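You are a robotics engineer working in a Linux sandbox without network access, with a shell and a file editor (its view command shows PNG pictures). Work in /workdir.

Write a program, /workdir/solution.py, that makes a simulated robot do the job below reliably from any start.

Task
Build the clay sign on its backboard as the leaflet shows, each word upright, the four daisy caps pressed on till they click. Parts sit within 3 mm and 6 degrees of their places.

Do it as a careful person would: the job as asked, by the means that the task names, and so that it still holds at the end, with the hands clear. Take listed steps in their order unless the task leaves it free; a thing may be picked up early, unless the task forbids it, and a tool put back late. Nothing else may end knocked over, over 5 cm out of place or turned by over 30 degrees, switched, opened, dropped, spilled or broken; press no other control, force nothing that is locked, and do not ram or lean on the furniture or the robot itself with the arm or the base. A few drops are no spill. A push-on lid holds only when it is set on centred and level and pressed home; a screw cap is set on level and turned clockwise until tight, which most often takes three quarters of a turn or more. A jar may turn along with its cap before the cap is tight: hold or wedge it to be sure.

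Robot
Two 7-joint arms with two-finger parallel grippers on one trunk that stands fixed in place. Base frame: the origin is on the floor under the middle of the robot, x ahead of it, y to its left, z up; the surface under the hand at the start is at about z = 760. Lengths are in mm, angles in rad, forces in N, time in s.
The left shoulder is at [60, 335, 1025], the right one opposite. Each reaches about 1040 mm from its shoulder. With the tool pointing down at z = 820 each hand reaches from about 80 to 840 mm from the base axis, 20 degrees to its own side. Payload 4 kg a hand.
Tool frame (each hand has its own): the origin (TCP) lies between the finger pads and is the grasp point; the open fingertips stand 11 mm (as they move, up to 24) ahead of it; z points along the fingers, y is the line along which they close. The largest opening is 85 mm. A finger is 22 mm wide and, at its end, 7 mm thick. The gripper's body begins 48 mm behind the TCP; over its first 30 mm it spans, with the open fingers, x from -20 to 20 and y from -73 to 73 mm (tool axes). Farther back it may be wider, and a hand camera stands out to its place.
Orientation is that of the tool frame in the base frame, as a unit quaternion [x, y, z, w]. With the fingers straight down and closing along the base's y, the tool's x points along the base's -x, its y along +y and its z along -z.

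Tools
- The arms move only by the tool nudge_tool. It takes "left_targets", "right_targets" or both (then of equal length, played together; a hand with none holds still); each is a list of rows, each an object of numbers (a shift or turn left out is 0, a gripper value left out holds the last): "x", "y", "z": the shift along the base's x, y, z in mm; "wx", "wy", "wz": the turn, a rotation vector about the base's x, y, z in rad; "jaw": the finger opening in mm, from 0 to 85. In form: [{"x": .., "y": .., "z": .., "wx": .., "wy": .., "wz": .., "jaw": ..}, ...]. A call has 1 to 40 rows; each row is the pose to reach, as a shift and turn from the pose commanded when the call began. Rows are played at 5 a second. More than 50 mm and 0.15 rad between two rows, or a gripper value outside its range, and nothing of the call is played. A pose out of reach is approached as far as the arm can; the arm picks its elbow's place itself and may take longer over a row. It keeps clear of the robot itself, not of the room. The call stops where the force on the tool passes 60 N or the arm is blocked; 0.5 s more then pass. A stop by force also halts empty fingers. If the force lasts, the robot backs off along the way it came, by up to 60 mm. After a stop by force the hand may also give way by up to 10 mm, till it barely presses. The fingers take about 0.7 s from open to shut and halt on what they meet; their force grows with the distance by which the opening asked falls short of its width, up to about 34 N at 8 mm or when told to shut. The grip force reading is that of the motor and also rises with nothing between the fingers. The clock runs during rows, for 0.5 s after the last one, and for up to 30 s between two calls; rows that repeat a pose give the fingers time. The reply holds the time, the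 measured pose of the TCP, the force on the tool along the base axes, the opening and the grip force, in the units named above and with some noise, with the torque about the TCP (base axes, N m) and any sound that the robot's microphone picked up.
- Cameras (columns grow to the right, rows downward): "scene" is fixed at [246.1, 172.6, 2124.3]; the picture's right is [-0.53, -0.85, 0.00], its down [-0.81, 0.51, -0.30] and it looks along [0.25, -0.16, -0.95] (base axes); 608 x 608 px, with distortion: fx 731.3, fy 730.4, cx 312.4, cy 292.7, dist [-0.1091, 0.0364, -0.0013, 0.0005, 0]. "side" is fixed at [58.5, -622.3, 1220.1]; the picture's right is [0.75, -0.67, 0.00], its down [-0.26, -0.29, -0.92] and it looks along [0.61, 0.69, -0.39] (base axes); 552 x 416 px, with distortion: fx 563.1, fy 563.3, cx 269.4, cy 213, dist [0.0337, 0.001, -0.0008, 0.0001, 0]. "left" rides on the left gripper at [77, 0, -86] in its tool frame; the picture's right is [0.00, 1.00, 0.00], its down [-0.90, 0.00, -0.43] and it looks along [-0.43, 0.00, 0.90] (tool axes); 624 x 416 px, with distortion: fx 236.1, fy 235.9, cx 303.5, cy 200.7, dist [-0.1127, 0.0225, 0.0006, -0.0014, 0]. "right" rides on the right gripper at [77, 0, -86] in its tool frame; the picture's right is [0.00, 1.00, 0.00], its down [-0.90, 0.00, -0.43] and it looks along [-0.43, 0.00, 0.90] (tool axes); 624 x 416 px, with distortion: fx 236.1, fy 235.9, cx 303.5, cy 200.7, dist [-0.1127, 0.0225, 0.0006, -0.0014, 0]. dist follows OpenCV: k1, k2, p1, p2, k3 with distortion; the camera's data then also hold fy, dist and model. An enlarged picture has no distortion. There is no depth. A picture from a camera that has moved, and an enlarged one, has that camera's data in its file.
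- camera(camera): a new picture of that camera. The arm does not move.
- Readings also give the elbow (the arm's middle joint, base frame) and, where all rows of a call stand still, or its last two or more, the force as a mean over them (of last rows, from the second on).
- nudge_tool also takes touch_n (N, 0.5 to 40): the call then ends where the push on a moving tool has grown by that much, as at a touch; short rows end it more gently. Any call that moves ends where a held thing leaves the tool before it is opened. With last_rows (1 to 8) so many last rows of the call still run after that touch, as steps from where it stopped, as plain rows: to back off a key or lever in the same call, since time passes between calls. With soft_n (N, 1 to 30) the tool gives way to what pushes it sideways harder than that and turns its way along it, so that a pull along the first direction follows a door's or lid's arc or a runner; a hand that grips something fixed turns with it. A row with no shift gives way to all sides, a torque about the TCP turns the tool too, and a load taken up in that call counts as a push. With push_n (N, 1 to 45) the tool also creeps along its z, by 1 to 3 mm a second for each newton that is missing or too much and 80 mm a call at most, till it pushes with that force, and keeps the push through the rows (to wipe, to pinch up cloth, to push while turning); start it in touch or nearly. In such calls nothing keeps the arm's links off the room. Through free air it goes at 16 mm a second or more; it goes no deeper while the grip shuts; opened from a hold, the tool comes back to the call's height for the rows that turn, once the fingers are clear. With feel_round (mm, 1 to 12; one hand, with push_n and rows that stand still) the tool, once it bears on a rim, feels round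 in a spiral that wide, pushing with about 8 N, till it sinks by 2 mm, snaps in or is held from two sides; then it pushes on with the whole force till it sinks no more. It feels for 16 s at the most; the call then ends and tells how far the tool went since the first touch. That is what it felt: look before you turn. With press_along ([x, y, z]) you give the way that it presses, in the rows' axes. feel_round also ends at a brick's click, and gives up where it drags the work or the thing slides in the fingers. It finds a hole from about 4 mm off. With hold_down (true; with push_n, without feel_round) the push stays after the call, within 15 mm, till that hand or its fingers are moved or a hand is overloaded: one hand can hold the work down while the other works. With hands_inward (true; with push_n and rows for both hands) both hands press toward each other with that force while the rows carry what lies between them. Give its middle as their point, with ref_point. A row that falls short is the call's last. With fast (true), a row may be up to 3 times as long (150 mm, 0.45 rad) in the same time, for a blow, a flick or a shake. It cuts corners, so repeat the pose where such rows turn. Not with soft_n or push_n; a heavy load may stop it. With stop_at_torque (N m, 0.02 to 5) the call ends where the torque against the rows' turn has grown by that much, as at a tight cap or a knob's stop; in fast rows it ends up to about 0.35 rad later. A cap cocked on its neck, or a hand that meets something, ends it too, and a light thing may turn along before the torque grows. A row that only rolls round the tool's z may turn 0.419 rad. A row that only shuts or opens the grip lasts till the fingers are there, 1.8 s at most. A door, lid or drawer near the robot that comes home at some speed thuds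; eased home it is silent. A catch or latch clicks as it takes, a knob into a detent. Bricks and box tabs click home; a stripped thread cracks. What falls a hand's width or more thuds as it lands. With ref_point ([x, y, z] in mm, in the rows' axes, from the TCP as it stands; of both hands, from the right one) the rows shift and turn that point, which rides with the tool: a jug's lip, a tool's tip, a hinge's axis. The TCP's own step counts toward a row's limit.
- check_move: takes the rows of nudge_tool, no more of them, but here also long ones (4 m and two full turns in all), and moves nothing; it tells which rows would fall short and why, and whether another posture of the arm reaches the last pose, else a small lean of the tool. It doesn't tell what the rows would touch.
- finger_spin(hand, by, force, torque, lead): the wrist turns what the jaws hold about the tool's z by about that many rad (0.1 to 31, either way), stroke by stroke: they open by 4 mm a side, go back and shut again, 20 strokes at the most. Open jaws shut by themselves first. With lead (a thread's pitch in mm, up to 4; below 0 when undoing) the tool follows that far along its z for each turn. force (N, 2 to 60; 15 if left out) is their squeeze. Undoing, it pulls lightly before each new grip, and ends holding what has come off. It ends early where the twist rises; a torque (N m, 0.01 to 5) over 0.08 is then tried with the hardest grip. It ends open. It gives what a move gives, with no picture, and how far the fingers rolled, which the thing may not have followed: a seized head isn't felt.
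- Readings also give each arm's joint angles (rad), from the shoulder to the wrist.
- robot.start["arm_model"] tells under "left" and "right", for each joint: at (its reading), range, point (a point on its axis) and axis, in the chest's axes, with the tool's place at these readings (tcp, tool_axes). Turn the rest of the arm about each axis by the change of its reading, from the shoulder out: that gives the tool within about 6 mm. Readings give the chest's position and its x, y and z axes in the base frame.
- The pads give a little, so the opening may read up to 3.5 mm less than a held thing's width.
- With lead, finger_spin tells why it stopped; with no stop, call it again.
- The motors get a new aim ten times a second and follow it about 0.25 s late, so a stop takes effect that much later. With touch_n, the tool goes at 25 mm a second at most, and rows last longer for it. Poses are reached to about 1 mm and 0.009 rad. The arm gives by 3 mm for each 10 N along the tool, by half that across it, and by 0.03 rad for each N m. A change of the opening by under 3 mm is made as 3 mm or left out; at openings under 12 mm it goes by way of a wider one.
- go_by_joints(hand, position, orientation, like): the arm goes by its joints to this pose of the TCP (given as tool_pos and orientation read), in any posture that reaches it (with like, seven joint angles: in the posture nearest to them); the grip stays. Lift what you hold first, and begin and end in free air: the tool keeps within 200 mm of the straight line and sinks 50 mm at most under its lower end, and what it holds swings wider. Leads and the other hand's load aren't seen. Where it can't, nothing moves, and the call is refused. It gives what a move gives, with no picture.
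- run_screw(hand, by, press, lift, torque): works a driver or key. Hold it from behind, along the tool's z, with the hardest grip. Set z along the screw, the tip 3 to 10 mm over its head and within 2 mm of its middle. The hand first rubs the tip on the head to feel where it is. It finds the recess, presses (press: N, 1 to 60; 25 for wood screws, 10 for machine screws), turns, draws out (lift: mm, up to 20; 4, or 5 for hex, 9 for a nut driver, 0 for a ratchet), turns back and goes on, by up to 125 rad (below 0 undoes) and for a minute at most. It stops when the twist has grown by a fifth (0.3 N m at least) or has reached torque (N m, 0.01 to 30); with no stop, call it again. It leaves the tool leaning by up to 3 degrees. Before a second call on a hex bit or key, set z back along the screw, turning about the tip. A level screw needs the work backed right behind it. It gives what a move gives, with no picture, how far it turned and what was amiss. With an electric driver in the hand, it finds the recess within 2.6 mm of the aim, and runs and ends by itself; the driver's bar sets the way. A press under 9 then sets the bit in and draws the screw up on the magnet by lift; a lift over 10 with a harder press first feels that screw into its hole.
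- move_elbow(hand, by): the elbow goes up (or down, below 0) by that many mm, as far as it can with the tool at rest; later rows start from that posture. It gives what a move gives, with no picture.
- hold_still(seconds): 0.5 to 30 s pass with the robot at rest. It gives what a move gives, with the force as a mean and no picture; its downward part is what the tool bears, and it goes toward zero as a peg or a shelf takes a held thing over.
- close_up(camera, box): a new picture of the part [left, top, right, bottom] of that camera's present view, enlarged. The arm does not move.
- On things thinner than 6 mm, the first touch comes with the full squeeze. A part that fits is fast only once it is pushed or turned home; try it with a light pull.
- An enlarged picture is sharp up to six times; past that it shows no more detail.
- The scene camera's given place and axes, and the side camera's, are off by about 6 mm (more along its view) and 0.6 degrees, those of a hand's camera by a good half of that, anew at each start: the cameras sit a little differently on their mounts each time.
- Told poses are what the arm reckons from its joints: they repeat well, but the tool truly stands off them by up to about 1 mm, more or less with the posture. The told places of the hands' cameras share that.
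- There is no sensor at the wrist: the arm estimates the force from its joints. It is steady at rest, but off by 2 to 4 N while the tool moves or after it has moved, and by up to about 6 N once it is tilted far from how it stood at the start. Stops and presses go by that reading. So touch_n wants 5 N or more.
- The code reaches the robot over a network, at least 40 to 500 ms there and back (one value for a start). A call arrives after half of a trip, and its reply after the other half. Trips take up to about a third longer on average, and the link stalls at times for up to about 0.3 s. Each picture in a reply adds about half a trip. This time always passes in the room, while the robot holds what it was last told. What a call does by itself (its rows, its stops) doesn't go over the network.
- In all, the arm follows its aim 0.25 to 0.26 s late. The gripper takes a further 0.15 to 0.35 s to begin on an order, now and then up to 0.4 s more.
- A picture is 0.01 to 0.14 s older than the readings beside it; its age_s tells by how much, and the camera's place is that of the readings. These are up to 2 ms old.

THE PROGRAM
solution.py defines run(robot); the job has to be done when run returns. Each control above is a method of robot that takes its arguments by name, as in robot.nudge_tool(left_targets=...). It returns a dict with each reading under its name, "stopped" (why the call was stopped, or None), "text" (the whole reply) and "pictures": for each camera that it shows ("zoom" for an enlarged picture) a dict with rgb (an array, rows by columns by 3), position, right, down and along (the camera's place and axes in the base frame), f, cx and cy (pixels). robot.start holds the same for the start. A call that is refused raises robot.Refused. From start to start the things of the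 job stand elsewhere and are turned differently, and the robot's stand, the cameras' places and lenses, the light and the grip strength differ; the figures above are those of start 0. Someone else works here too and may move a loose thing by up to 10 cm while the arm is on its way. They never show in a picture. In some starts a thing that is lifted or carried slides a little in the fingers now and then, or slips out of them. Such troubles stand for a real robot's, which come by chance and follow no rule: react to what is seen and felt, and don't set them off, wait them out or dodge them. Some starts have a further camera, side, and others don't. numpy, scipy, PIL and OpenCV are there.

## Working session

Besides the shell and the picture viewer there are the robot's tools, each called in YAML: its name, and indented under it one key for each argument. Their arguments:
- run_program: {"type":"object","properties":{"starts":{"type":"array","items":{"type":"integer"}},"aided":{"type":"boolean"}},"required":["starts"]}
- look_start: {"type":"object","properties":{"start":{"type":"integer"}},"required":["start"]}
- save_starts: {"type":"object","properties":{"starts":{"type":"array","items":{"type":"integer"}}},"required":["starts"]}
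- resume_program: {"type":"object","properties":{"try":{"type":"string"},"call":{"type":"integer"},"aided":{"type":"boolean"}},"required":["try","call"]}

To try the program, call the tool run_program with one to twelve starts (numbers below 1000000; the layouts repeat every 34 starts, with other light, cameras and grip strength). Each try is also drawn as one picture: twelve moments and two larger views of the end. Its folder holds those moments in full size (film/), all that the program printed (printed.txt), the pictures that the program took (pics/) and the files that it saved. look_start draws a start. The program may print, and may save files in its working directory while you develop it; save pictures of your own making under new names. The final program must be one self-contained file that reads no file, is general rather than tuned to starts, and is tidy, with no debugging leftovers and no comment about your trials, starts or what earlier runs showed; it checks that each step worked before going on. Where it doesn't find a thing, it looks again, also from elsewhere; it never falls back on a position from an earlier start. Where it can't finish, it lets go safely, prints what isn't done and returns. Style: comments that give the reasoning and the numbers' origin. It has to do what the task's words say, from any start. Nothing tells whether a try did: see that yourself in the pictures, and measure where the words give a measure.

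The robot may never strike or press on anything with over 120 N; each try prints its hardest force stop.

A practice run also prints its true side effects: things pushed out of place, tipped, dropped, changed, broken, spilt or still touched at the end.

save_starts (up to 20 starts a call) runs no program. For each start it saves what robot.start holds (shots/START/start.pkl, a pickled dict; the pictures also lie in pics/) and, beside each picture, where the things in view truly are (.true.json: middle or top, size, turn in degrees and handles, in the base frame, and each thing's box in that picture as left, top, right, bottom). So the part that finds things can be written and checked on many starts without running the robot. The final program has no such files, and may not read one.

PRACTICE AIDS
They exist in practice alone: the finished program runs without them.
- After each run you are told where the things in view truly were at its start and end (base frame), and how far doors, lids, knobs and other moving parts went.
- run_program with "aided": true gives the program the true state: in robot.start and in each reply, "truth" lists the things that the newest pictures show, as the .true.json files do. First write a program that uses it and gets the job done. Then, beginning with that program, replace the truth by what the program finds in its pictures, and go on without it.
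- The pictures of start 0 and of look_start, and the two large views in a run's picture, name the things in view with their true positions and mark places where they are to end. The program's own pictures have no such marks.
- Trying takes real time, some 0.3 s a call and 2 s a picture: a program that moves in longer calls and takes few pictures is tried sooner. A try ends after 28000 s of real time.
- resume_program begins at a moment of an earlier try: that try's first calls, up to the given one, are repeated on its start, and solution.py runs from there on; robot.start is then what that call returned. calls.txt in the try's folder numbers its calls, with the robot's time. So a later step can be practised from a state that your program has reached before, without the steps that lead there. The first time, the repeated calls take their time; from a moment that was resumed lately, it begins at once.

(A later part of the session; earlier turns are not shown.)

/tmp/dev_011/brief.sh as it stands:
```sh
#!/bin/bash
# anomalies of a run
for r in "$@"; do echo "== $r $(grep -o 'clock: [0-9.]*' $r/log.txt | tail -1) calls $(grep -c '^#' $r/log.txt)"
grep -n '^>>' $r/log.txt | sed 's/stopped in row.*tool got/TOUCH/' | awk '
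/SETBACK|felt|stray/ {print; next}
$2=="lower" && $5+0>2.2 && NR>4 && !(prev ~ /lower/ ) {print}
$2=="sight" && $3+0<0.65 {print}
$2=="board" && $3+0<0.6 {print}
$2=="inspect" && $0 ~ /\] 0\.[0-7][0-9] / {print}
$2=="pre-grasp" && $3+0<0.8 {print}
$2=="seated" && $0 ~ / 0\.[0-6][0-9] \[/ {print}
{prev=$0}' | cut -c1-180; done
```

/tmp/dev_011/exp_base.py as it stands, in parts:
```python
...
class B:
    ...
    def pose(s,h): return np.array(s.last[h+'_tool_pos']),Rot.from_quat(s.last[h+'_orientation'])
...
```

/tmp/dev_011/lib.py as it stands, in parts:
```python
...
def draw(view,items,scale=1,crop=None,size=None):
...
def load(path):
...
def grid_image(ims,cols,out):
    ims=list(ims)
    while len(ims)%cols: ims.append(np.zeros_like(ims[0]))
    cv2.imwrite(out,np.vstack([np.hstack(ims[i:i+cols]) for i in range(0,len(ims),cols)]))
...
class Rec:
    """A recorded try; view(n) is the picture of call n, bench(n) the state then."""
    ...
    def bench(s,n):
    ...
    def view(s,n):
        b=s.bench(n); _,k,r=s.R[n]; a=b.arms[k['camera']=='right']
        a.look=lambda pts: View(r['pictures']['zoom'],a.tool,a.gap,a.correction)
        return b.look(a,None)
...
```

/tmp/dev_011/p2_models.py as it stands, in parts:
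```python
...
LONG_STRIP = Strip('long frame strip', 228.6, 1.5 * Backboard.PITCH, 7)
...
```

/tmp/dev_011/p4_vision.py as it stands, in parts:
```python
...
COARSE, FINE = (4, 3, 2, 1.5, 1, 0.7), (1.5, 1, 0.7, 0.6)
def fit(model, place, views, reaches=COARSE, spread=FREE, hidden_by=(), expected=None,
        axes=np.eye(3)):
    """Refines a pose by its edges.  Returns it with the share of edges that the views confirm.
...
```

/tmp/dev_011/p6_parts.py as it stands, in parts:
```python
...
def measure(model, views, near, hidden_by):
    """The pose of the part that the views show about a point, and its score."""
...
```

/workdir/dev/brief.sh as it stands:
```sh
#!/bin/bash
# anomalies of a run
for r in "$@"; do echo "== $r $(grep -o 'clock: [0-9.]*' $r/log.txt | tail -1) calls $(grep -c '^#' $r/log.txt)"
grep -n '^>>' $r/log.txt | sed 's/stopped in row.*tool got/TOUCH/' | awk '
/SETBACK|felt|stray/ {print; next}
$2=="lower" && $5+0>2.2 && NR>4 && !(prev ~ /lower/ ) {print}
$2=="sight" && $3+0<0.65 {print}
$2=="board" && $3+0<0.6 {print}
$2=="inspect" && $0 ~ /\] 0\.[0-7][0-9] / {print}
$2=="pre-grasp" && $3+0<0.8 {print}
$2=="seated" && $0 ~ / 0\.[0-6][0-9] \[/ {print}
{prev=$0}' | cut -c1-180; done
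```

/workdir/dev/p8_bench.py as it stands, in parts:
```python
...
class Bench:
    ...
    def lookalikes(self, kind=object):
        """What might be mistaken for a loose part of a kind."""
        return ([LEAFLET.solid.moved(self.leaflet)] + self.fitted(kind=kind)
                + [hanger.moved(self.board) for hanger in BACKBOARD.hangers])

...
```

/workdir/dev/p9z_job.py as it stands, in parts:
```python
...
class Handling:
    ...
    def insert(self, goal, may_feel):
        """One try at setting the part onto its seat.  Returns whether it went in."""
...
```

```bash
cd /workdir; dev/brief.sh runs/012_start*
```

```text
== runs/012_start10 clock: 870.3 calls 485
527:>> lower right left 42.28 TOUCH [-1.6, -1.0, 0.4] [ 1.06 -2.32]
528:>> SETBACK the fingers met something beside the three-tree tile
796:>> inspect daisy cap [ 480.06 -136.21  780.33] 0.78 (array([ 482.19, -138.11,  778.36]), array([-0.51,  0.86,  0.  ]))
== runs/012_start11 clock: 988.2 calls 488
127:>> inspect long frame strip [689.52 -94.35 773.21] 0.67 (array([ 673.92, -145.94,  772.97]), array([0.01, 0.  , 1.  ]))
132:>> pre-grasp 0.75 [0.16 0.05 0.02]
156:>> lower right left 7.08 TOUCH [0.1, 0.0, 0.9] [0.68 0.11]
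168:>> seated upper long strip 0.43 [ 0.4   6.65  5.78 -2.12  0.04 -0.96]
181:>> seated upper long strip 0.53 [-0.16 -0.47  5.69 -2.3  -0.15 -0.88]
182:>> SETBACK the upper long strip is not home
215:>> pre-grasp 0.79 [-0.11 -0.26  0.01]
== runs/012_start12 clock: 774.4 calls 425
387:>> lower right left 8.56 TOUCH [-0.6, 2.1, 2.1] [ 1.02 -0.38]
390:>> felt 0.36 None
403:>> board 0.10 0.90 [-1.14  1.23 -0.04 -0.11] [-3.7   4.46 -1.1 ]
752:>> pre-grasp 0.78 [ 0.09 -0.45  0.1 ]
== runs/012_start14 clock: 788.8 calls 426
166:>> lower left left 14.86 TOUCH [0.3, 0.2, -0.5] [ 0.51 -0.6 ]
348:>> lower left left 8.27 TOUCH [1.4, 0.0, -0.9] [-0.01 -0.75]
351:>> felt 0.37 stopped in row 2 (left hand): it sank and bears again, or is held from two sides; the commanded pose is now the measured one
756:>> lower right left 3.91 TOUCH [0.6, -1.6, -0.2] [ 0.55 -0.6 ]
826:>> inspect daisy cap [429.44 -99.95 779.7 ] 0.77 (array([ 432.48, -102.85,  777.13]), array([-0.48,  0.87, -0.02]))
== runs/012_start21 clock: 927.6 calls 424
261:>> lower right left 10.16 TOUCH [0.3, 0.2, 0.8] [0.32 0.02]
264:>> felt 0.96 None
317:>> lower right left 6.60 TOUCH [0.9, 0.3, 1.1] [-0.13  0.05]
320:>> felt -0.80 None
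333:>> board 0.24 0.78 [-0.47 -0.13 -0.06 -0.17] [-8.05 -0.13 -0.76]
743:>> inspect daisy cap [579.7  -86.22 780.29] 0.79 (array([583.29, -87.93, 778.34]), array([-0.53,  0.84, -0.01]))
== runs/012_start26 clock: 834.2 calls 438
75:>> inspect long frame strip [687.85 132.28 774.42] 0.35 (array([671.69, 101.47, 736.99]), array([-0.07,  0.02,  1.  ]))
76:>> SETBACK no long frame strip lies where one was seen
293:>> lower right left 8.14 TOUCH [0.2, -1.0, 1.4] [-0.12 -0.01]
296:>> felt 0.84 stopped in row 2 (right hand): it sank and bears again, or is held from two sides; the commanded pose is now the measured one
703:>> inspect daisy cap [ 589.58 -130.68  780.52] 0.75 (array([ 590.04, -133.23,  778.96]), array([-0.46,  0.89,  0.09]))
708:>> pre-grasp 0.79 [-0.17  0.64 -0.02]
== runs/012_start35 clock: 941.5 calls 447
119:>> lower left left 18.07 TOUCH [1.4, -0.8, 1.3] [ 0.41 -0.36]
177:>> lower left left 2.86 TOUCH [-0.9, -0.2, -0.3] [-0.38  0.58]
445:>> lower left left 2.44 None [-0.3, -1.9, 3.0] [0.2  0.22]
485:>> board 0.59 0.62 [-0.16 -0.    0.   -0.04] [ 0.34 -0.08  0.22]
859:>> lower left left 3.28 TOUCH [2.2, 1.2, -0.9] [-0.18  0.16]
893:>> lower left left 2.56 None [-0.8, 1.4, 4.9] [ 0.34 -0.03]
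936:>> lower left left 3.56 TOUCH [1.1, 0.2, -0.7] [-0.29 -0.25]
== runs/012_start65 clock: 841.7 calls 487
592:>> inspect daisy cap [ 429.44 -165.96  779.76] 0.78 (array([ 432.84, -167.11,  778.39]), array([-0.49,  0.87, -0.03]))
741:>> lower right left 2.23 None [0.0, -1.3, 5.4] [0.1  0.45]
814:>> inspect daisy cap [ 429.7  -149.4   780.24] 0.78 (array([ 430.47, -152.88,  777.63]), array([-0.46,  0.89, -0.04]))
956:>> pre-grasp 0.79 [-0.32  0.4   0.01]
```

```bash
cd /workdir; cat dev/lib.py; ls runs/012_start11 runs/012_start11/pics | head -30
```

```text
import glob,os,pickle,json
_d=os.path.dirname(os.path.abspath(__file__))
for _f in sorted(glob.glob(_d+'/p[0-9]*.py')): exec(compile(open(_f).read(),_f,'exec'))
np.set_printoptions(precision=2,suppress=True,linewidth=200)
def draw(view,items,scale=1,crop=None,size=None):
    im=view.rgb[:,:,::-1].astype(np.uint8).copy()
    o=np.zeros(2)
    if crop is not None:
        c=view.project(np.array(crop[0],float)); r=crop[1]*view.focal[0]/((crop[0]-view.eye)@view.camera[:3,2])
        scale=size/(2*r); o=c-r
        im=cv2.warpAffine(im,np.array([[scale,0,-o[0]*scale],[0,scale,-o[1]*scale]]),(size,size),flags=cv2.INTER_CUBIC)
    elif scale!=1: im=cv2.warpAffine(im,np.array([[scale,0,0],[0,scale,0.]]),tuple(int(v*scale) for v in view.size),flags=cv2.INTER_CUBIC)
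    for m,T in items:
        rows=m.seen((view.eye-T[:3,3])@T[:3,:3]); P=apply(T,rows[:,:3]); ok=view.shows(P)
        for p in (view.project(P[ok])-o)*scale: cv2.circle(im,(int(p[0]*16),int(p[1]*16)),14,(255,0,255),-1,cv2.LINE_AA,4)
    return im
def load(path):
    d=pickle.load(open(path,'rb')); groups={}
    for s in d['shots']:
        v=View(s,s['tool'],s['gap'],d['corr'][s['hand']]); v.hand=s['hand']
        mat=d['mat']; corners = apply(mat, [-MAT.half * (1, 1, 0), MAT.half * (1, 1, 0)])
        v.cover=cover_colour(v,level_grid(corners.min(0) + 8, corners.max(0) - 8, mat[2, 3], 3.0),60)
        groups.setdefault(s['tag'],[]).append(v)
    d['groups']=groups; d['T']={(t['name'],tuple(t['centre'])):t for t in d['truth']}
    return d
def sets(): return sorted(glob.glob('/workdir/runs/00[6-9]*/shots.pkl'))
def grid_image(ims,cols,out):
    ims=list(ims)
    while len(ims)%cols: ims.append(np.zeros_like(ims[0]))
    cv2.imwrite(out,np.vstack([np.hstack(ims[i:i+cols]) for i in range(0,len(ims),cols)]))
def replies(run):
    f=open(f'/workdir/runs/{run}/replies.pkl','rb'); out=[]
    try:
        while 1: out.append(pickle.load(f))
    except (EOFError,pickle.UnpicklingError): return out
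MODELS={m.name:m for m in [LONG_STRIP,SHORT_STRIP,CAP]+TILES}
class Rec:
    """A recorded try; view(n) is the picture of call n, bench(n) the state then."""
    def __init__(s,run):
        s.R=replies(run); s.start=s.R[0][2]; s.state0=None
        if not any('state' in k for n,k,r in s.R):
            class Fake:
                start=s.start; Refused=KeyError; i=0
                def __getattr__(f,name):
                    def call(**k):
                        Fake.i+=1; r=s.R[Fake.i][2]
                        if isinstance(r,str): raise KeyError(r)
                        return r
                    return call
            b=Bench(Fake()); b.set_up()
            s.state0=dict(mat=b.mat,board=b.board,leaflet=b.leaflet,corr={a.name:a.correction for a in b.arms},cover={a.name:a.cover for a in b.arms},filled=[0]*13,parts=[(p.model.name,p.place,p.doubt) for p in b.parts])
    def bench(s,n):
        b=Bench(s); st=s.state0 or next(k['state'] for _,k,_ in s.R[n:] if 'state' in k)
        b.mat,b.board,b.leaflet=st['mat'],st['board'],st['leaflet']
        for a in b.arms: a.correction=st['corr'][a.name]; a.cover=st['cover'][a.name]
        for x,f in zip(b.seats,st['filled']): x.filled=f
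        b.parts=[Part(MODELS[m],p,d) for m,p,d in st['parts']]
        for _,k,r in s.R[1:n+1]:
            if isinstance(r,dict): b.arms[0].readings.update({q:w for q,w in r.items() if q!='pictures'})
        for a in b.arms: a.aim=a.tool
        return b
    def view(s,n):
        b=s.bench(n); _,k,r=s.R[n]; a=b.arms[k['camera']=='right']
        a.look=lambda pts: View(r['pictures']['zoom'],a.tool,a.gap,a.correction)
        return b.look(a,None)
import builtins; builtins.NOTE=print
runs/012_start11:
calls.txt
film
film.png
log.txt
pics
printed.txt
replies.pkl
solution.py

runs/012_start11/pics:
000_left.json
000_left.png
000_right.json
000_right.png
000_scene.json
000_scene.png
000_side.json
000_side.png
006_zoom.json
006_zoom.png
009_zoom.json
009_zoom.png
013_zoom.json
013_zoom.png
015_zoom.json
015_zoom.png
022_zoom.json
022_zoom.png
025_zoom.json
```

```bash
cd /workdir; sed -n 108,160p runs/012_start11/log.txt | cut -c1-260; echo; sed -n 512,530p runs/012_start10/log.txt | cut -c1-330
```

```text
#55 nudge_tool {'right_targets': (3, {'x': 0.0, 'y': 0.0, 'z': 30.0, 'wx': 0.0, 'wy': 0.0, 'wz': 0.0})}
   [494.1, -83.0, 837.0] [-0.4, 0.3, -1.7] [0.06, -0.12, -0.01] 20.0 0.0 [0.321, 0.703, -0.314, 1.606, 0.265, 0.876, 0.829] | clock: 139.2
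#56 nudge_tool {'right_targets': (6, {'x': -75.482, 'y': -66.968, 'z': 33.431, 'wx': 0.001, 'wy': 0.0, 'wz': -0.004, 'jaw': 85.0})}
   [418.2, -150.3, 869.8] [0.1, -0.5, 0.0] [0.19, -0.15, -0.02] 85.2 0.0 [0.206, 0.478, -0.356, 1.911, 0.23, 0.794, 0.878] | clock: 141.2
#57 close_up {'camera': 'right', 'box': [195, 0, 599, 280]}
#58 nudge_tool {'right_targets': (6, {'x': 149.995, 'y': -1.218, 'z': 0.0, 'wx': 0.0, 'wy': 0.0, 'wz': 0.0, 'jaw': 85.0})}
   [568.8, -151.4, 869.6] [0.3, -0.1, -0.1] [0.11, 0.1, -0.1] 85.2 0.1 [0.152, 0.735, -0.326, 1.412, 0.257, 1.038, 1.035] | clock: 143.8
#59 close_up {'camera': 'right', 'box': [9, 0, 412, 280]}
>> board 0.90 0.91 [ 0.18 -0.15 -0.33 -0.01] [ 0.18 -0.15 -0.01]
>> seated lower long strip 0.99 [ 0.06  1.13  0.15 -0.06  0.09 -0.17]
#60 nudge_tool {'right_targets': (8, {'x': 25.479, 'y': 57.359, 'z': -12.0, 'wx': 0.0, 'wy': 0.0, 'wz': -0.673, 'jaw': 85.0})}
   [593.6, -93.2, 857.5] [-0.8, -0.4, -0.4] [0.21, -0.15, -0.03] 85.2 0.0 [0.346, 0.827, -0.145, 1.229, 0.124, 1.101, 0.391] | clock: 146.9
#61 close_up {'camera': 'right', 'box': [204, 0, 591, 274]}
#62 nudge_tool {'right_targets': (6, {'x': 116.52, 'y': -94.463, 'z': 0.0, 'wx': 0.0, 'wy': 0.0, 'wz': 0.0, 'jaw': 85.0})}
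   [710.1, -188.3, 857.7] [-1.4, -0.8, -0.4] [0.2, -0.15, -0.15] 85.2 0.0 [0.171, 1.04, -0.138, 0.768, 0.127, 1.346, 0.621] | clock: 149.5
#63 close_up {'camera': 'right', 'box': [5, 0, 402, 273]}
#64 nudge_tool {'right_targets': (5, {'x': -17.326, 'y': 97.723, 'z': -25.0, 'wx': 0.0, 'wy': 0.0, 'wz': 0.0, 'jaw': 85.0})}
   [692.9, -90.5, 832.8] [-0.9, 0.0, -1.0] [0.14, -0.15, -0.04] 85.2 0.0 [0.323, 1.098, -0.129, 0.721, 0.124, 1.332, 0.478] | clock: 151.8
#65 close_up {'camera': 'right', 'box': [107, 0, 502, 337]}
>> inspect long frame strip [689.52 -94.35 773.21] 0.67 (array([ 673.92, -145.94,  772.97]), array([0.01, 0.  , 1.  ]))
>> PLAN long frame strip right pitch 0.00 lean 0.84 [-7.    0.   22.34] depth 6.80 upper long strip cost 0.02
#66 nudge_tool {'right_targets': (11, {'x': -18.374, 'y': -48.445, 'z': 6.831, 'wx': 0.003, 'wy': 0.015, 'wz': 0.675, 'jaw': 26.0})}
   [674.8, -138.8, 839.8] [-1.3, 0.3, -0.5] [0.13, -0.21, -0.08] 26.0 0.0 [0.195, 1.012, -0.271, 0.913, 0.237, 1.258, 1.143] | clock: 156.9
#67 close_up {'camera': 'right', 'box': [252, 8, 356, 336]}
>> pre-grasp 0.75 [0.16 0.05 0.02]
#68 nudge_tool {'right_targets': (7, {'x': 0.162, 'y': 0.047, 'z': -34.748, 'wx': -0.0, 'wy': 0.0, 'wz': 0.0}), 'touch_n': 6.0}
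   [674.7, -138.7, 805.1] [-0.6, -0.4, 0.9] [0.18, 0.02, 0.19] 26.0 0.2 [0.195, 1.051, -0.265, 0.946, 0.244, 1.187, 1.136] | clock: 159.6
#69 nudge_tool {'right_targets': (8, {'x': 0.0, 'y': 0.0, 'z': -10.0, 'wx': 0.0, 'wy': -0.0, 'wz': -0.0}), 'touch_n': 6.0}
   [674.9, -138.6, 794.6] [-1.6, -0.6, 0.4] [0.3, -0.23, -0.06] 26.0 0.0 [0.195, 1.063, -0.264, 0.953, 0.248, 1.168, 1.134] | clock: 162.1
>> lower right left -0.69 None [-1.6, -0.6, 0.4] [0.45 0.26]
#70 nudge_tool {'right_targets': (4, {'x': 0.0, 'y': 0.0, 'z': 0.0, 'wx': 0.0, 'wy': 0.0, 'wz': 0.0, 'jaw': 6.0})}
   [675.0, -138.7, 795.1] [-1.6, -0.8, 0.4] [0.36, -0.25, -0.1] 14.0 20.9 [0.195, 1.063, -0.264, 0.953, 0.248, 1.168, 1.134] | clock: 164.3
>> gripped 14.00 14
#71 nudge_tool {'right_targets': (9, {'x': -108.972, 'y': 55.526, 'z': 47.205, 'wx': 0.001, 'wy': -0.014, 'wz': 0.007})}
   [566.1, -83.4, 842.0] [0.5, 0.1, 0.1] [0.09, 0.08, -0.18] 14.0 20.0 [0.305, 0.813, -0.278, 1.34, 0.241, 1.025, 0.941] | clock: 167.1
#72 close_up {'camera': 'right', 'box': [203, 0, 400, 381]}
>> sight 0.67 [ 1.78  0.02 -0.17 -0.02  0.22 -0.07] 0.97 [-15.64  -0.    -3.01   0.01  -1.49  -0.03]
>> board 0.85 0.86 [ 0.44  0.14  0.03 -0.02] [ 0.41  0.11 -0.07]
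#73 nudge_tool {'right_targets': (1, {'x': 0.433, 'y': -1.574, 'z': 0.0, 'wx': -0.004, 'wy': 0.0, 'wz': -0.002})}
   [565.9, -84.9, 842.2] [-0.3, 0.4, 0.1] [0.06, -0.02, -0.11] 14.0 20.3 [0.302, 0.813, -0.278, 1.344, 0.241, 1.023, 0.942] | clock: 168.8
#74 nudge_tool {'right_targets': (4, {'x': 0.0, 'y': 0.0, 'z': -15.179, 'wx': 0.0, 'wy': 0.0, 'wz': 0.0}), 'touch_n': 6.0}
   [565.9, -85.1, 827.0] [0.1, -0.1, -0.5] [0.14, 0.06, -0.06] 14.0 20.0 [0.305, 0.833, -0.272, 1.358, 0.248, 0.988, 0.937] | clock: 170.5
#75 nudge_tool {'right_targets': (2, {'x': 0.0, 'y': 0.0, 'z': 0.0, 'wx': -0.0, 'wy': -0.0, 'wz': 0.0}), 'touch_n': 6.0}
   [566.0, -85.0, 827.2] [0.1, -0.1, -0.5] [0.15, 0.05, -0.06] 14.0 20.5 [0.305, 0.833, -0.272, 1.358, 0.248, 0.99, 0.937] | clock: 171.8
>> lower right left -0.12 None [0.1, -0.1, -0.5] [ 0.08 -0.09]
>> line-up [0.3  0.21]
#76 nudge_tool {'right_targets': (15, {'x': 0.0, 'y': 0.0, 'z': -20.1, 'wx': 0.0, 'wy': 0.0, 'wz': 0.0}), 'touch_n': 6.0}
   [566.6, -84.8, 814.3] [0.1, 0.0, 0.9] [0.06, -0.04, 0.0] 14.0 20.4 [0.312, 0.852, -0.265, 1.361, 0.257, 0.969, 0.929] | clock: 175.2 / stopped in row 13 (right hand): the force on the tool changed by as much as was asked; the commanded pose now lies on the 
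>> lower right left 7.08 stopped in row 13 (right hand): the force on the tool changed by as much as was asked; the commanded pose now lies on the row's line, as far along as the tool got [0.1, 0.0, 0.9] [0.68 0.11]
#77 nudge_tool {'right_targets': (4, {'x': 0.0, 'y': 0.0, 'z': 0.0, 'wx': 0.0, 'wy': 0.0, 'wz': 0.0, 'jaw': 20.0})}
   [566.5, -84.8, 814.3] [0.0, -0.1, -0.2] [0.14, -0.01, 0.01] 20.0 0.1 [0.312, 0.852, -0.265, 1.361, 0.257, 0.969, 0.929] | clock: 177.2
#78 nudge_tool {'right_targets': (3, {'x': 0.0, 'y': 0.0, 'z': 30.0, 'wx': 0.0, 'wy': 0.0, 'wz': 0.0})}
   [566.2, -84.4, 844.3] [-1.5, -0.3, -1.0] [0.09, -0.25, -0.13] 20.0 0.0 [0.309, 0.812, -0.276, 1.335, 0.246, 1.033, 0.937] | clock: 178.7

#238 nudge_tool {'left_targets': (5, {'x': 79.676, 'y': -59.176, 'z': -25.0, 'wx': 0.0, 'wy': 0.0, 'wz': 0.0, 'jaw': 85.0})}
   [416.1, 158.5, 828.4] [-0.4, -1.2, 0.8] [0.08, 0.01, -0.01] 85.3 0.2 [-0.002, 0.616, -0.635, 1.972, 0.538, 0.724, 0.536] | clock: 414.7
#239 close_up {'camera': 'left', 'box': [205, 110, 409, 293]}
>> inspect three-tree tile [416.4  163.6  768.33] 0.95 (array([416.96, 165.46, 775.51]), array([-0.23,  0.  ,  0.97]))
>> PLAN three-tree tile right pitch 0.00 lean 13.01 [ 0.    0.   21.15] depth 6.68 three-tree tile cost 1.55
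#240 nudge_tool {'left_targets': (10, {'x': 13.224, 'y': 341.383, 'z': 201.671, 'wx': 0.0, 'wy': 0.0, 'wz': 0.274})}
   [430.1, 499.7, 1030.2] [-0.8, -1.5, 1.9] [0.16, 0.01, 0.09] 85.3 0.0 [-0.979, 0.342, -0.745, 1.593, 0.234, 1.299, 1.419] | clock: 423.0
#241 nudge_tool {'right_targets': (23, {'x': -15.743, 'y': 588.761, 'z': -189.082, 'wx': -0.275, 'wy': -0.051, 'wz': 2.723, 'jaw': 67.0})}
   [414.7, 87.9, 840.9] [-0.9, -1.3, 0.6] [0.04, -0.1, 0.04] 67.1 0.0 [0.518, 0.853, -0.784, 1.55, 0.906, 1.025, 2.354] | clock: 429.0
#242 nudge_tool {'right_targets': (7, {'x': -2.053, 'y': 76.795, 'z': 1.859, 'wx': -0.076, 'wy': -0.024, 'wz': 0.349, 'jaw': 67.0})}
   [412.7, 164.7, 843.1] [-1.6, -3.7, -2.0] [0.49, -0.35, 0.25] 67.1 0.1 [0.663, 0.974, -0.817, 1.297, 0.96, 1.176, 2.691] | clock: 431.0
#243 close_up {'camera': 'right', 'box': [252, 140, 395, 267]}
>> pre-grasp 0.96 [-0.47  1.57  0.23]
#244 nudge_tool {'right_targets': (8, {'x': -0.467, 'y': 1.568, 'z': -36.656, 'wx': 0.0, 'wy': -0.0, 'wz': -0.0}), 'touch_n': 6.0}
   [412.8, 164.8, 838.4] [-1.6, -1.0, 0.4] [-0.03, -0.3, 0.19] 67.1 0.0 [0.665, 0.981, -0.812, 1.3, 0.963, 1.168, 2.688] | clock: 432.3 / stopped in row 3 (right hand): the force on the tool changed by as much as was asked; the commanded pose now lies on the row's line, as far along as the tool got
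>> lower right left 42.28 stopped in row 3 (right hand): the force on the tool changed by as much as was asked; the commanded pose now lies on the row's line, as far along as the tool got [-1.6, -1.0, 0.4] [ 1.06 -2.32]
>> SETBACK the fingers met something beside the three-tree tile
#245 nudge_tool {'right_targets': (24, {'x': 15.215, 'y': -588.092, 'z': 169.492, 'wx': 0.347, 'wy': 0.05, 'wz': -2.715})}
   [427.7, -422.3, 1008.0] [-0.7, -0.5, 0.0] [0.03, -0.16, 0.14] 67.1 0.1 [-0.614, 0.222, -0.44, 1.761, 0.098, 1.154, 1.733] | clock: 438.6
```

```bash
cd /workdir; cat > /tmp/t20.py <<'EOF'
import sys; sys.path.insert(0,'/workdir/dev')
exec(open('/workdir/dev/lib.py').read().replace("os.path.abspath(__file__)","'/workdir/dev/lib.py'"))
R=Rec('012_start11')
vs=[R.view(n) for n in (61,63,65)]
b=R.bench(65)
p,s=measure(LONG_STRIP,vs,np.array([689.52,-94.35,773.21]),b.lookalikes(Strip))
print(p[:3,3],s)
for sh in range(-80,81,8):
    q,s=fit(LONG_STRIP,p@pose(X*sh),vs,(2,1.5)+FINE); print(sh,q[:3,3],round(s,2))
ims=[cv2.resize(draw(v,[(LONG_STRIP,p)]),(620,420)) for v in vs]
grid_image(ims,3,'/tmp/a.png')
EOF
python3 /tmp/t20.py
```

```text
[ 673.92 -145.99  772.97] 0.6654303889669579
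-80 [ 673.36 -223.65  773.07] 0.69
-72 [ 673.42 -216.7   773.08] 0.7
-64 [ 673.47 -208.58  773.06] 0.71
-56 [ 673.54 -199.43  773.06] 0.72
-48 [ 673.59 -191.79  773.06] 0.73
-40 [ 673.65 -183.11  773.05] 0.73
-32 [ 673.71 -175.31  773.03] 0.75
-24 [ 673.77 -167.91  773.02] 0.75
-16 [ 673.8  -161.56  773.02] 0.96
-8 [ 673.88 -151.86  772.98] 0.71
0 [ 673.9  -148.29  772.99] 0.66
8 [ 673.93 -140.5   772.96] 0.65
16 [ 674.02 -131.83  772.97] 0.63
24 [ 674.07 -123.65  772.96] 0.61
32 [ 674.09 -116.43  772.95] 0.59
40 [ 674.14 -108.39  772.94] 0.56
48 [ 674.21 -100.08  772.92] 0.55
56 [674.26 -94.31 772.95] 0.55
64 [674.29 -85.33 772.87] 0.55
72 [674.37 -77.64 772.88] 0.54
80 [674.43 -68.69 772.87] 0.53
```

View /tmp/a.png

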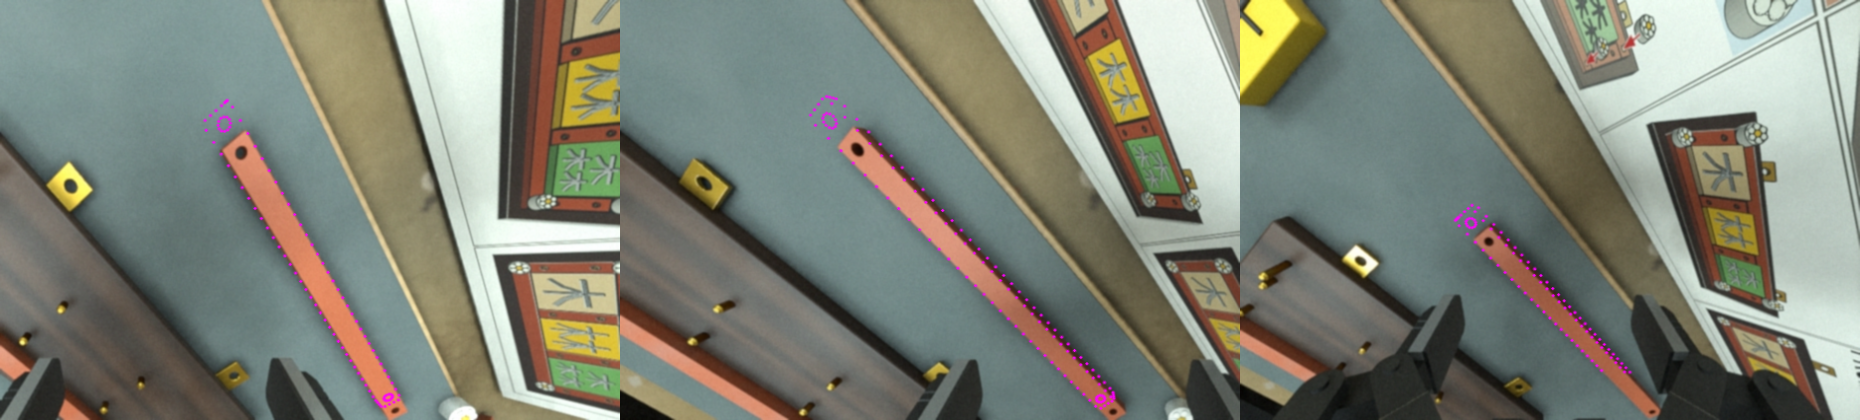

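```bash
cd /workdir; python3 - <<'EOF'
import glob,re,collections,numpy as np
S=collections.defaultdict(list);D=collections.defaultdict(list)
for f in sorted(glob.glob('runs/01[12]_*/log.txt')):
    for l in open(f):
        m=re.match(r'>> inspect (.*?) \[(.*?)\] ([\d.]+) \(array\(\[(.*?)\]',l)
        if m:
            k=m[1] if 'tile' not in m[1] else 'tile'
            a=np.array(m[2].split(),float); b=np.array(m[4].split(','),float)
            S[k].append(float(m[3])); D[k].append(np.linalg.norm((a-b)[:2]))
for k in S: print(k,len(S[k]),np.sort(S[k])[:10],np.sort(D[k])[-10:].round(1))
P=[float(l.split()[2]) for f in glob.glob('runs/01[12]_*/log.txt') for l in open(f) if l.startswith('>> pre-grasp')]
print(np.sort(P)[:14])
P=[float(l.split()[2]) for f in glob.glob('runs/01[12]_*/log.txt') for l in open(f) if l.startswith('>> sight')]
print(np.sort(P)[:24])
EOF
for s in 12 14 21 26; do echo == $s; grep -n '^>>' runs/012_start$s/log.txt | grep -B8 'felt' | sed 's/stopped in row.*tool got/TOUCH/' | grep -v 'pre-grasp\|gripped' | cut -c1-200; done
```

```text
long frame strip 41 [0.35 0.67 0.89 0.91 0.92 0.92 0.93 0.93 0.94 0.94] [ 2.9  3.   3.2  3.6  3.9  4.1  4.3  5.1 34.8 53.9]
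short frame strip 64 [0.87 0.89 0.9  0.9  0.92 0.92 0.92 0.93 0.94 0.94] [3.  3.1 3.2 3.2 3.3 3.3 3.4 3.5 3.5 7.3]
tile 45 [0.91 0.91 0.92 0.92 0.93 0.93 0.93 0.93 0.93 0.93] [1.4 1.9 2.1 2.4 2.5 2.8 3.8 4.6 5.  6.1]
daisy cap 104 [0.74 0.75 0.76 0.77 0.78 0.78 0.78 0.78 0.78 0.79] [4.2 4.3 4.4 4.4 4.7 4.9 5.  5.3 6.8 7.2]
[0.02 0.1  0.75 0.77 0.78 0.78 0.78 0.79 0.79 0.79 0.8  0.8  0.81 0.82]
[0.53 0.64 0.67 0.69 0.69 0.69 0.69 0.7  0.7  0.71 0.71 0.71 0.72 0.73
 0.73 0.73 0.73 0.74 0.74 0.74 0.74 0.74 0.74 0.75]
== 12
364:>> sight 0.95 [ 0.16  0.46  0.25 -0.16  0.25 -0.04] 0.95 [-0.01  0.46  0.52 -0.17  0.06 -0.03]
365:>> board 0.89 0.71 [-0.18  0.45 -0.17 -0.06] [-1.65  0.19  0.48]
372:>> lower right left 0.56 None [1.0, 1.1, 2.3] [-0.38  0.62]
373:>> line-up [0.49 0.81]
376:>> line-up [0.7  0.75]
379:>> line-up [0.8  0.82]
382:>> line-up [0.95 0.89]
387:>> lower right left 8.56 TOUCH [-0.6, 2.1, 2.1] [ 1.02 -0.38]
390:>> felt 0.36 None
== 14
329:>> lower left left -0.51 None [0.2, 0.6, -2.3] [ 0.28 -0.48]
336:>> sight 0.98 [ 0.85  0.15  0.15  0.12 -0.59  0.02] 0.99 [ 0.63  0.14  0.46  0.14 -0.86  0.05]
337:>> board 0.83 0.89 [-0.27  1.15 -0.36 -0.21] [-1.17  1.23  0.16]
344:>> lower left left -0.03 None [0.7, -1.1, 0.2] [ 0.39 -0.55]
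345:>> line-up [0.52 0.66]
348:>> lower left left 8.27 TOUCH [1.4, 0.0, -0.9] [-0.01 -0.75]
351:>> felt 0.37 stopped in row 2 (left hand): it sank and bears again, or is held from two sides; the commanded pose is now the measured one
== 21
242:>> lower right left -0.56 None [-1.5, 0.1, 1.4] [-0.   -0.11]
249:>> sight 0.94 [0.91 0.35 1.35 0.07 0.93 0.  ] 0.96 [-0.09  0.33  2.87  0.06 -0.26  0.02]
250:>> board 0.88 0.88 [-0.45 -0.03  0.   -0.03] [-0.45 -0.03 -0.04]
257:>> lower right left -0.24 None [-0.2, 0.4, 0.8] [-0.38  0.12]
258:>> line-up [0.39 0.37]
261:>> lower right left 10.16 TOUCH [0.3, 0.2, 0.8] [0.32 0.02]
264:>> felt 0.96 None
--
298:>> lower right left -0.03 None [-0.8, 1.4, 1.4] [ 0.46 -0.44]
305:>> sight 0.98 [-0.15 -0.1   0.1  -0.79 -0.09 -0.18] 0.98 [-0.32 -0.11  0.33 -0.74 -0.2  -0.17]
306:>> board 0.90 0.90 [ 0.54  0.45 -0.08  0.05] [0.56 0.45 0.07]
313:>> lower right left 0.40 None [1.4, 0.8, 0.8] [ 0.17 -0.15]
314:>> line-up [0.56 0.47]
317:>> lower right left 6.60 TOUCH [0.9, 0.3, 1.1] [-0.13  0.05]
320:>> felt -0.80 None
== 26
271:>> lower right left -0.48 None [-1.0, -0.5, 1.2] [-0.51 -0.76]
278:>> sight 0.96 [ 0.18  0.69  0.43 -0.91  0.42  0.1 ] 0.97 [-0.43  0.69  1.27 -0.92 -0.02  0.12]
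279:>> board 0.89 0.89 [-0.06  0.34 -0.18  0.04] [-0.07  0.35  0.05]
286:>> lower right left -0.06 None [-0.8, -1.4, 1.2] [-0.22 -0.71]
287:>> line-up [0.62 0.83]
290:>> line-up [0.27 0.45]
293:>> lower right left 8.14 TOUCH [0.2, -1.0, 1.4] [-0.12 -0.01]
296:>> felt 0.84 stopped in row 2 (right hand): it sank and bears again, or is held from two sides; the commanded pose is now the measured one
```

```bash
cd /workdir; ls shots/0 shots/0/pics; python3 - <<'EOF'
import json,glob
d=json.load(open(glob.glob('shots/0/pics/*scene.true.json')[0]))
print(json.dumps(d)[:1500])
for s in range(34):
    d=json.load(open(glob.glob(f'shots/{s}/pics/*scene.true.json')[0]))
    L=d if isinstance(d,list) else d['things']
    print(s,[(t['name'][:14],t.get('tilt') or t.get('tilt_deg')) for t in L if (t.get('tilt') or t.get('tilt_deg') or 0)>20])
EOF
```

```text
shots/0:
pics
start.pkl

shots/0/pics:
000_left.json
000_left.png
000_left.true.json
000_right.json
000_right.png
000_right.true.json
000_scene.json
000_scene.png
000_scene.true.json
000_side.json
000_side.png
000_side.true.json
{"time_s": 0.0, "things": [{"name": "long frame strip", "centre": [693.0, 60.0, 773.0], "size": [229.0, 14.0, 9.0], "yaw": -89.0, "tilt": 0, "foot_top_z": [769.0, 778.0], "box": [186, 254, 291, 320]}, {"name": "long frame strip", "centre": [741.0, 55.0, 773.0], "size": [229.0, 14.0, 9.0], "yaw": -91.0, "tilt": 0, "foot_top_z": [769.0, 778.0], "box": [176, 235, 281, 297]}, {"name": "short frame strip", "centre": [458.0, -193.0, 764.0], "size": [14.0, 56.0, 9.0], "yaw": -10.0, "tilt": 0, "foot_top_z": [760.0, 769.0], "box": [398, 313, 427, 331]}, {"name": "short frame strip", "centre": [512.0, -241.0, 772.0], "size": [14.0, 56.0, 9.0], "yaw": -59.0, "tilt": 23, "foot_top_z": [760.0, 784.0], "box": [404, 275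, 426, 293]}, {"name": "short frame strip", "centre": [611.0, -257.0, 767.0], "size": [14.0, 56.0, 9.0], "yaw": -85.0, "tilt": 90, "foot_top_z": [760.0, 774.0], "box": [387, 230, 408, 256]}, {"name": "short frame strip", "centre": [580.0, -175.0, 773.0], "size": [14.0, 56.0, 9.0], "yaw": 167.0, "tilt": 0, "foot_top_z": [769.0, 778.0], "box": [357, 267, 386, 282]}, {"name": "word tile", "centre": [602.0, 330.0, 777.0], "size": [55.0, 55.0, 16.0], "yaw": 100.0, "tilt": 0, "foot_top_z": [769.0, 785.0], "box": [117, 375, 159, 418]}, {"name": "word tile", "centre": [727.0, 269.0, 777.0], "size": [55.0, 55.0, 16.0], "yaw": 144.0, "tilt": 0, "foot_top_z": [769.0, 785.0], "box": [119, 309, 153, 341]}, {"name": "word tile", "centre": [518.0, 299.0, 777.0], "size": [55.0, 55.0, 16.0], 
0 [('short frame st', 23), ('short frame st', 90), ('daisy cap', 180)]
1 [('short frame st', 21), ('short frame st', 180), ('daisy cap', 150)]
2 [('short frame st', 25)]
3 [('short frame st', 90)]
4 []
5 [('daisy cap', 180)]
6 [('short frame st', 180), ('daisy cap', 87)]
7 []
8 [('daisy cap', 27), ('daisy cap', 180), ('daisy cap', 180)]
9 [('short frame st', 22), ('daisy cap', 27), ('daisy cap', 180)]
10 [('short frame st', 35), ('daisy cap', 180), ('daisy cap', 180)]
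11 [('short frame st', 32), ('short frame st', 41), ('daisy cap', 180)]
12 [('daisy cap', 180)]
13 []
14 [('daisy cap', 180), ('daisy cap', 30)]
15 []
16 [('daisy cap', 180)]
17 []
18 [('daisy cap', 90)]
19 [('short frame st', 26), ('short frame st', 34)]
20 [('short frame st', 26), ('daisy cap', 31)]
21 [('short frame st', 25), ('daisy cap', 30), ('daisy cap', 180)]
22 [('daisy cap', 180)]
23 [('short frame st', 21), ('short frame st', 32), ('daisy cap', 180)]
24 [('short frame st', 23), ('daisy cap', 90)]
25 [('short frame st', 31), ('short frame st', 25)]
26 [('short frame st', 25), ('daisy cap', 180)]
27 [('daisy cap', 90)]
28 [('daisy cap', 29), ('daisy cap', 30)]
29 []
30 [('short frame st', 27)]
31 [('short frame st', 31), ('daisy cap', 180), ('daisy cap', 180), ('daisy cap', 180)]
32 [('daisy cap', 87)]
33 [('daisy cap', 34)]
```

```bash
cd /workdir; python3 - <<'EOF'
import json,glob
for s in (1,6):
    d=json.load(open(glob.glob(f'shots/{s}/pics/*scene.true.json')[0]))
    print(s,[(t['centre'],t['tilt'],t['yaw']) for t in d['things'] if t['name'].startswith('short')])
EOF
grep -n -B2 'inspect short' runs/011_start1/log.txt | grep -v '^[0-9]*-  ' | cut -c1-200; tail -c 3000 runs/011_start1/printed.txt
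```

```text
1 [([664.0, -294.0, 771.0], 21, -62.0), ([537.0, -235.0, 773.0], 0, 132.0), ([501.0, -136.0, 764.0], 180, 3.0), ([658.0, -161.0, 773.0], 0, -21.0)]
6 [([367.0, 50.0, 772.0], 15, 73.0), ([434.0, -308.0, 764.0], 180, -90.0), ([377.0, 7.0, 773.0], 0, -109.0), ([582.0, -180.0, 773.0], 0, -140.0)]
368-#183 close_up {'camera': 'right', 'box': [220, 125, 395, 281]}
369:>> inspect short frame strip [ 659.37 -161.8   773.02] 0.98 (array([ 658.12, -161.83,  772.86]), array([-0.,  0.,  1.]))
--
412-#205 close_up {'camera': 'right', 'box': [218, 127, 393, 282]}
413:>> inspect short frame strip [ 669.49 -170.38  773.36] 0.98 (array([ 669.78, -170.92,  772.96]), array([0.01, 0.01, 1.  ]))
--
566-#276 close_up {'camera': 'right', 'box': [222, 125, 393, 279]}
567:>> inspect short frame strip [ 664.12 -296.56  764.02] 0.95 (array([ 664.07, -295.22,  769.92]), array([-0.01, -0.32,  0.95]))
--
623-#301 close_up {'camera': 'right', 'box': [220, 126, 393, 282]}
624:>> inspect short frame strip [ 535.39 -236.    773.02] 0.98 (array([ 537.07, -235.57,  773.  ]), array([-0.,  0.,  1.]))
--
677-#325 close_up {'camera': 'right', 'box': [220, 126, 394, 283]}
678:>> inspect short frame strip [ 670.57 -170.45  773.02] 0.97 (array([ 669.96, -171.19,  772.88]), array([0.  , 0.01, 1.  ]))
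--
728-#348 close_up {'camera': 'right', 'box': [222, 125, 394, 279]}
729:>> inspect short frame strip [ 501.59 -137.37  764.02] 0.95 (array([ 501.14, -136.95,  764.02]), array([0.02, 0.  , 1.  ]))
Setback: the fingers did not close on the long frame strip.
Setback: the upper long strip does not go in.
Setback: the long frame strip slipped out.
The sign is finished.
```

```bash
cd /workdir; cat > /tmp/t21.py <<'EOF'
exec(open('/workdir/dev/lib.py').read().replace("os.path.abspath(__file__)","'/workdir/dev/lib.py'"))
R=Rec('011_start1')
ims=[]
for ns,c in (((344,346,348),(501.1,-137,764)),((297,299,301),(537,-235.6,773))):
    for n in ns:
        v=R.view(n); ims.append(draw(v,[],crop=(np.array(c),40),size=500))
grid_image(ims,3,'/tmp/a.png')
EOF
python3 /tmp/t21.py
```

```text
(no output)
```

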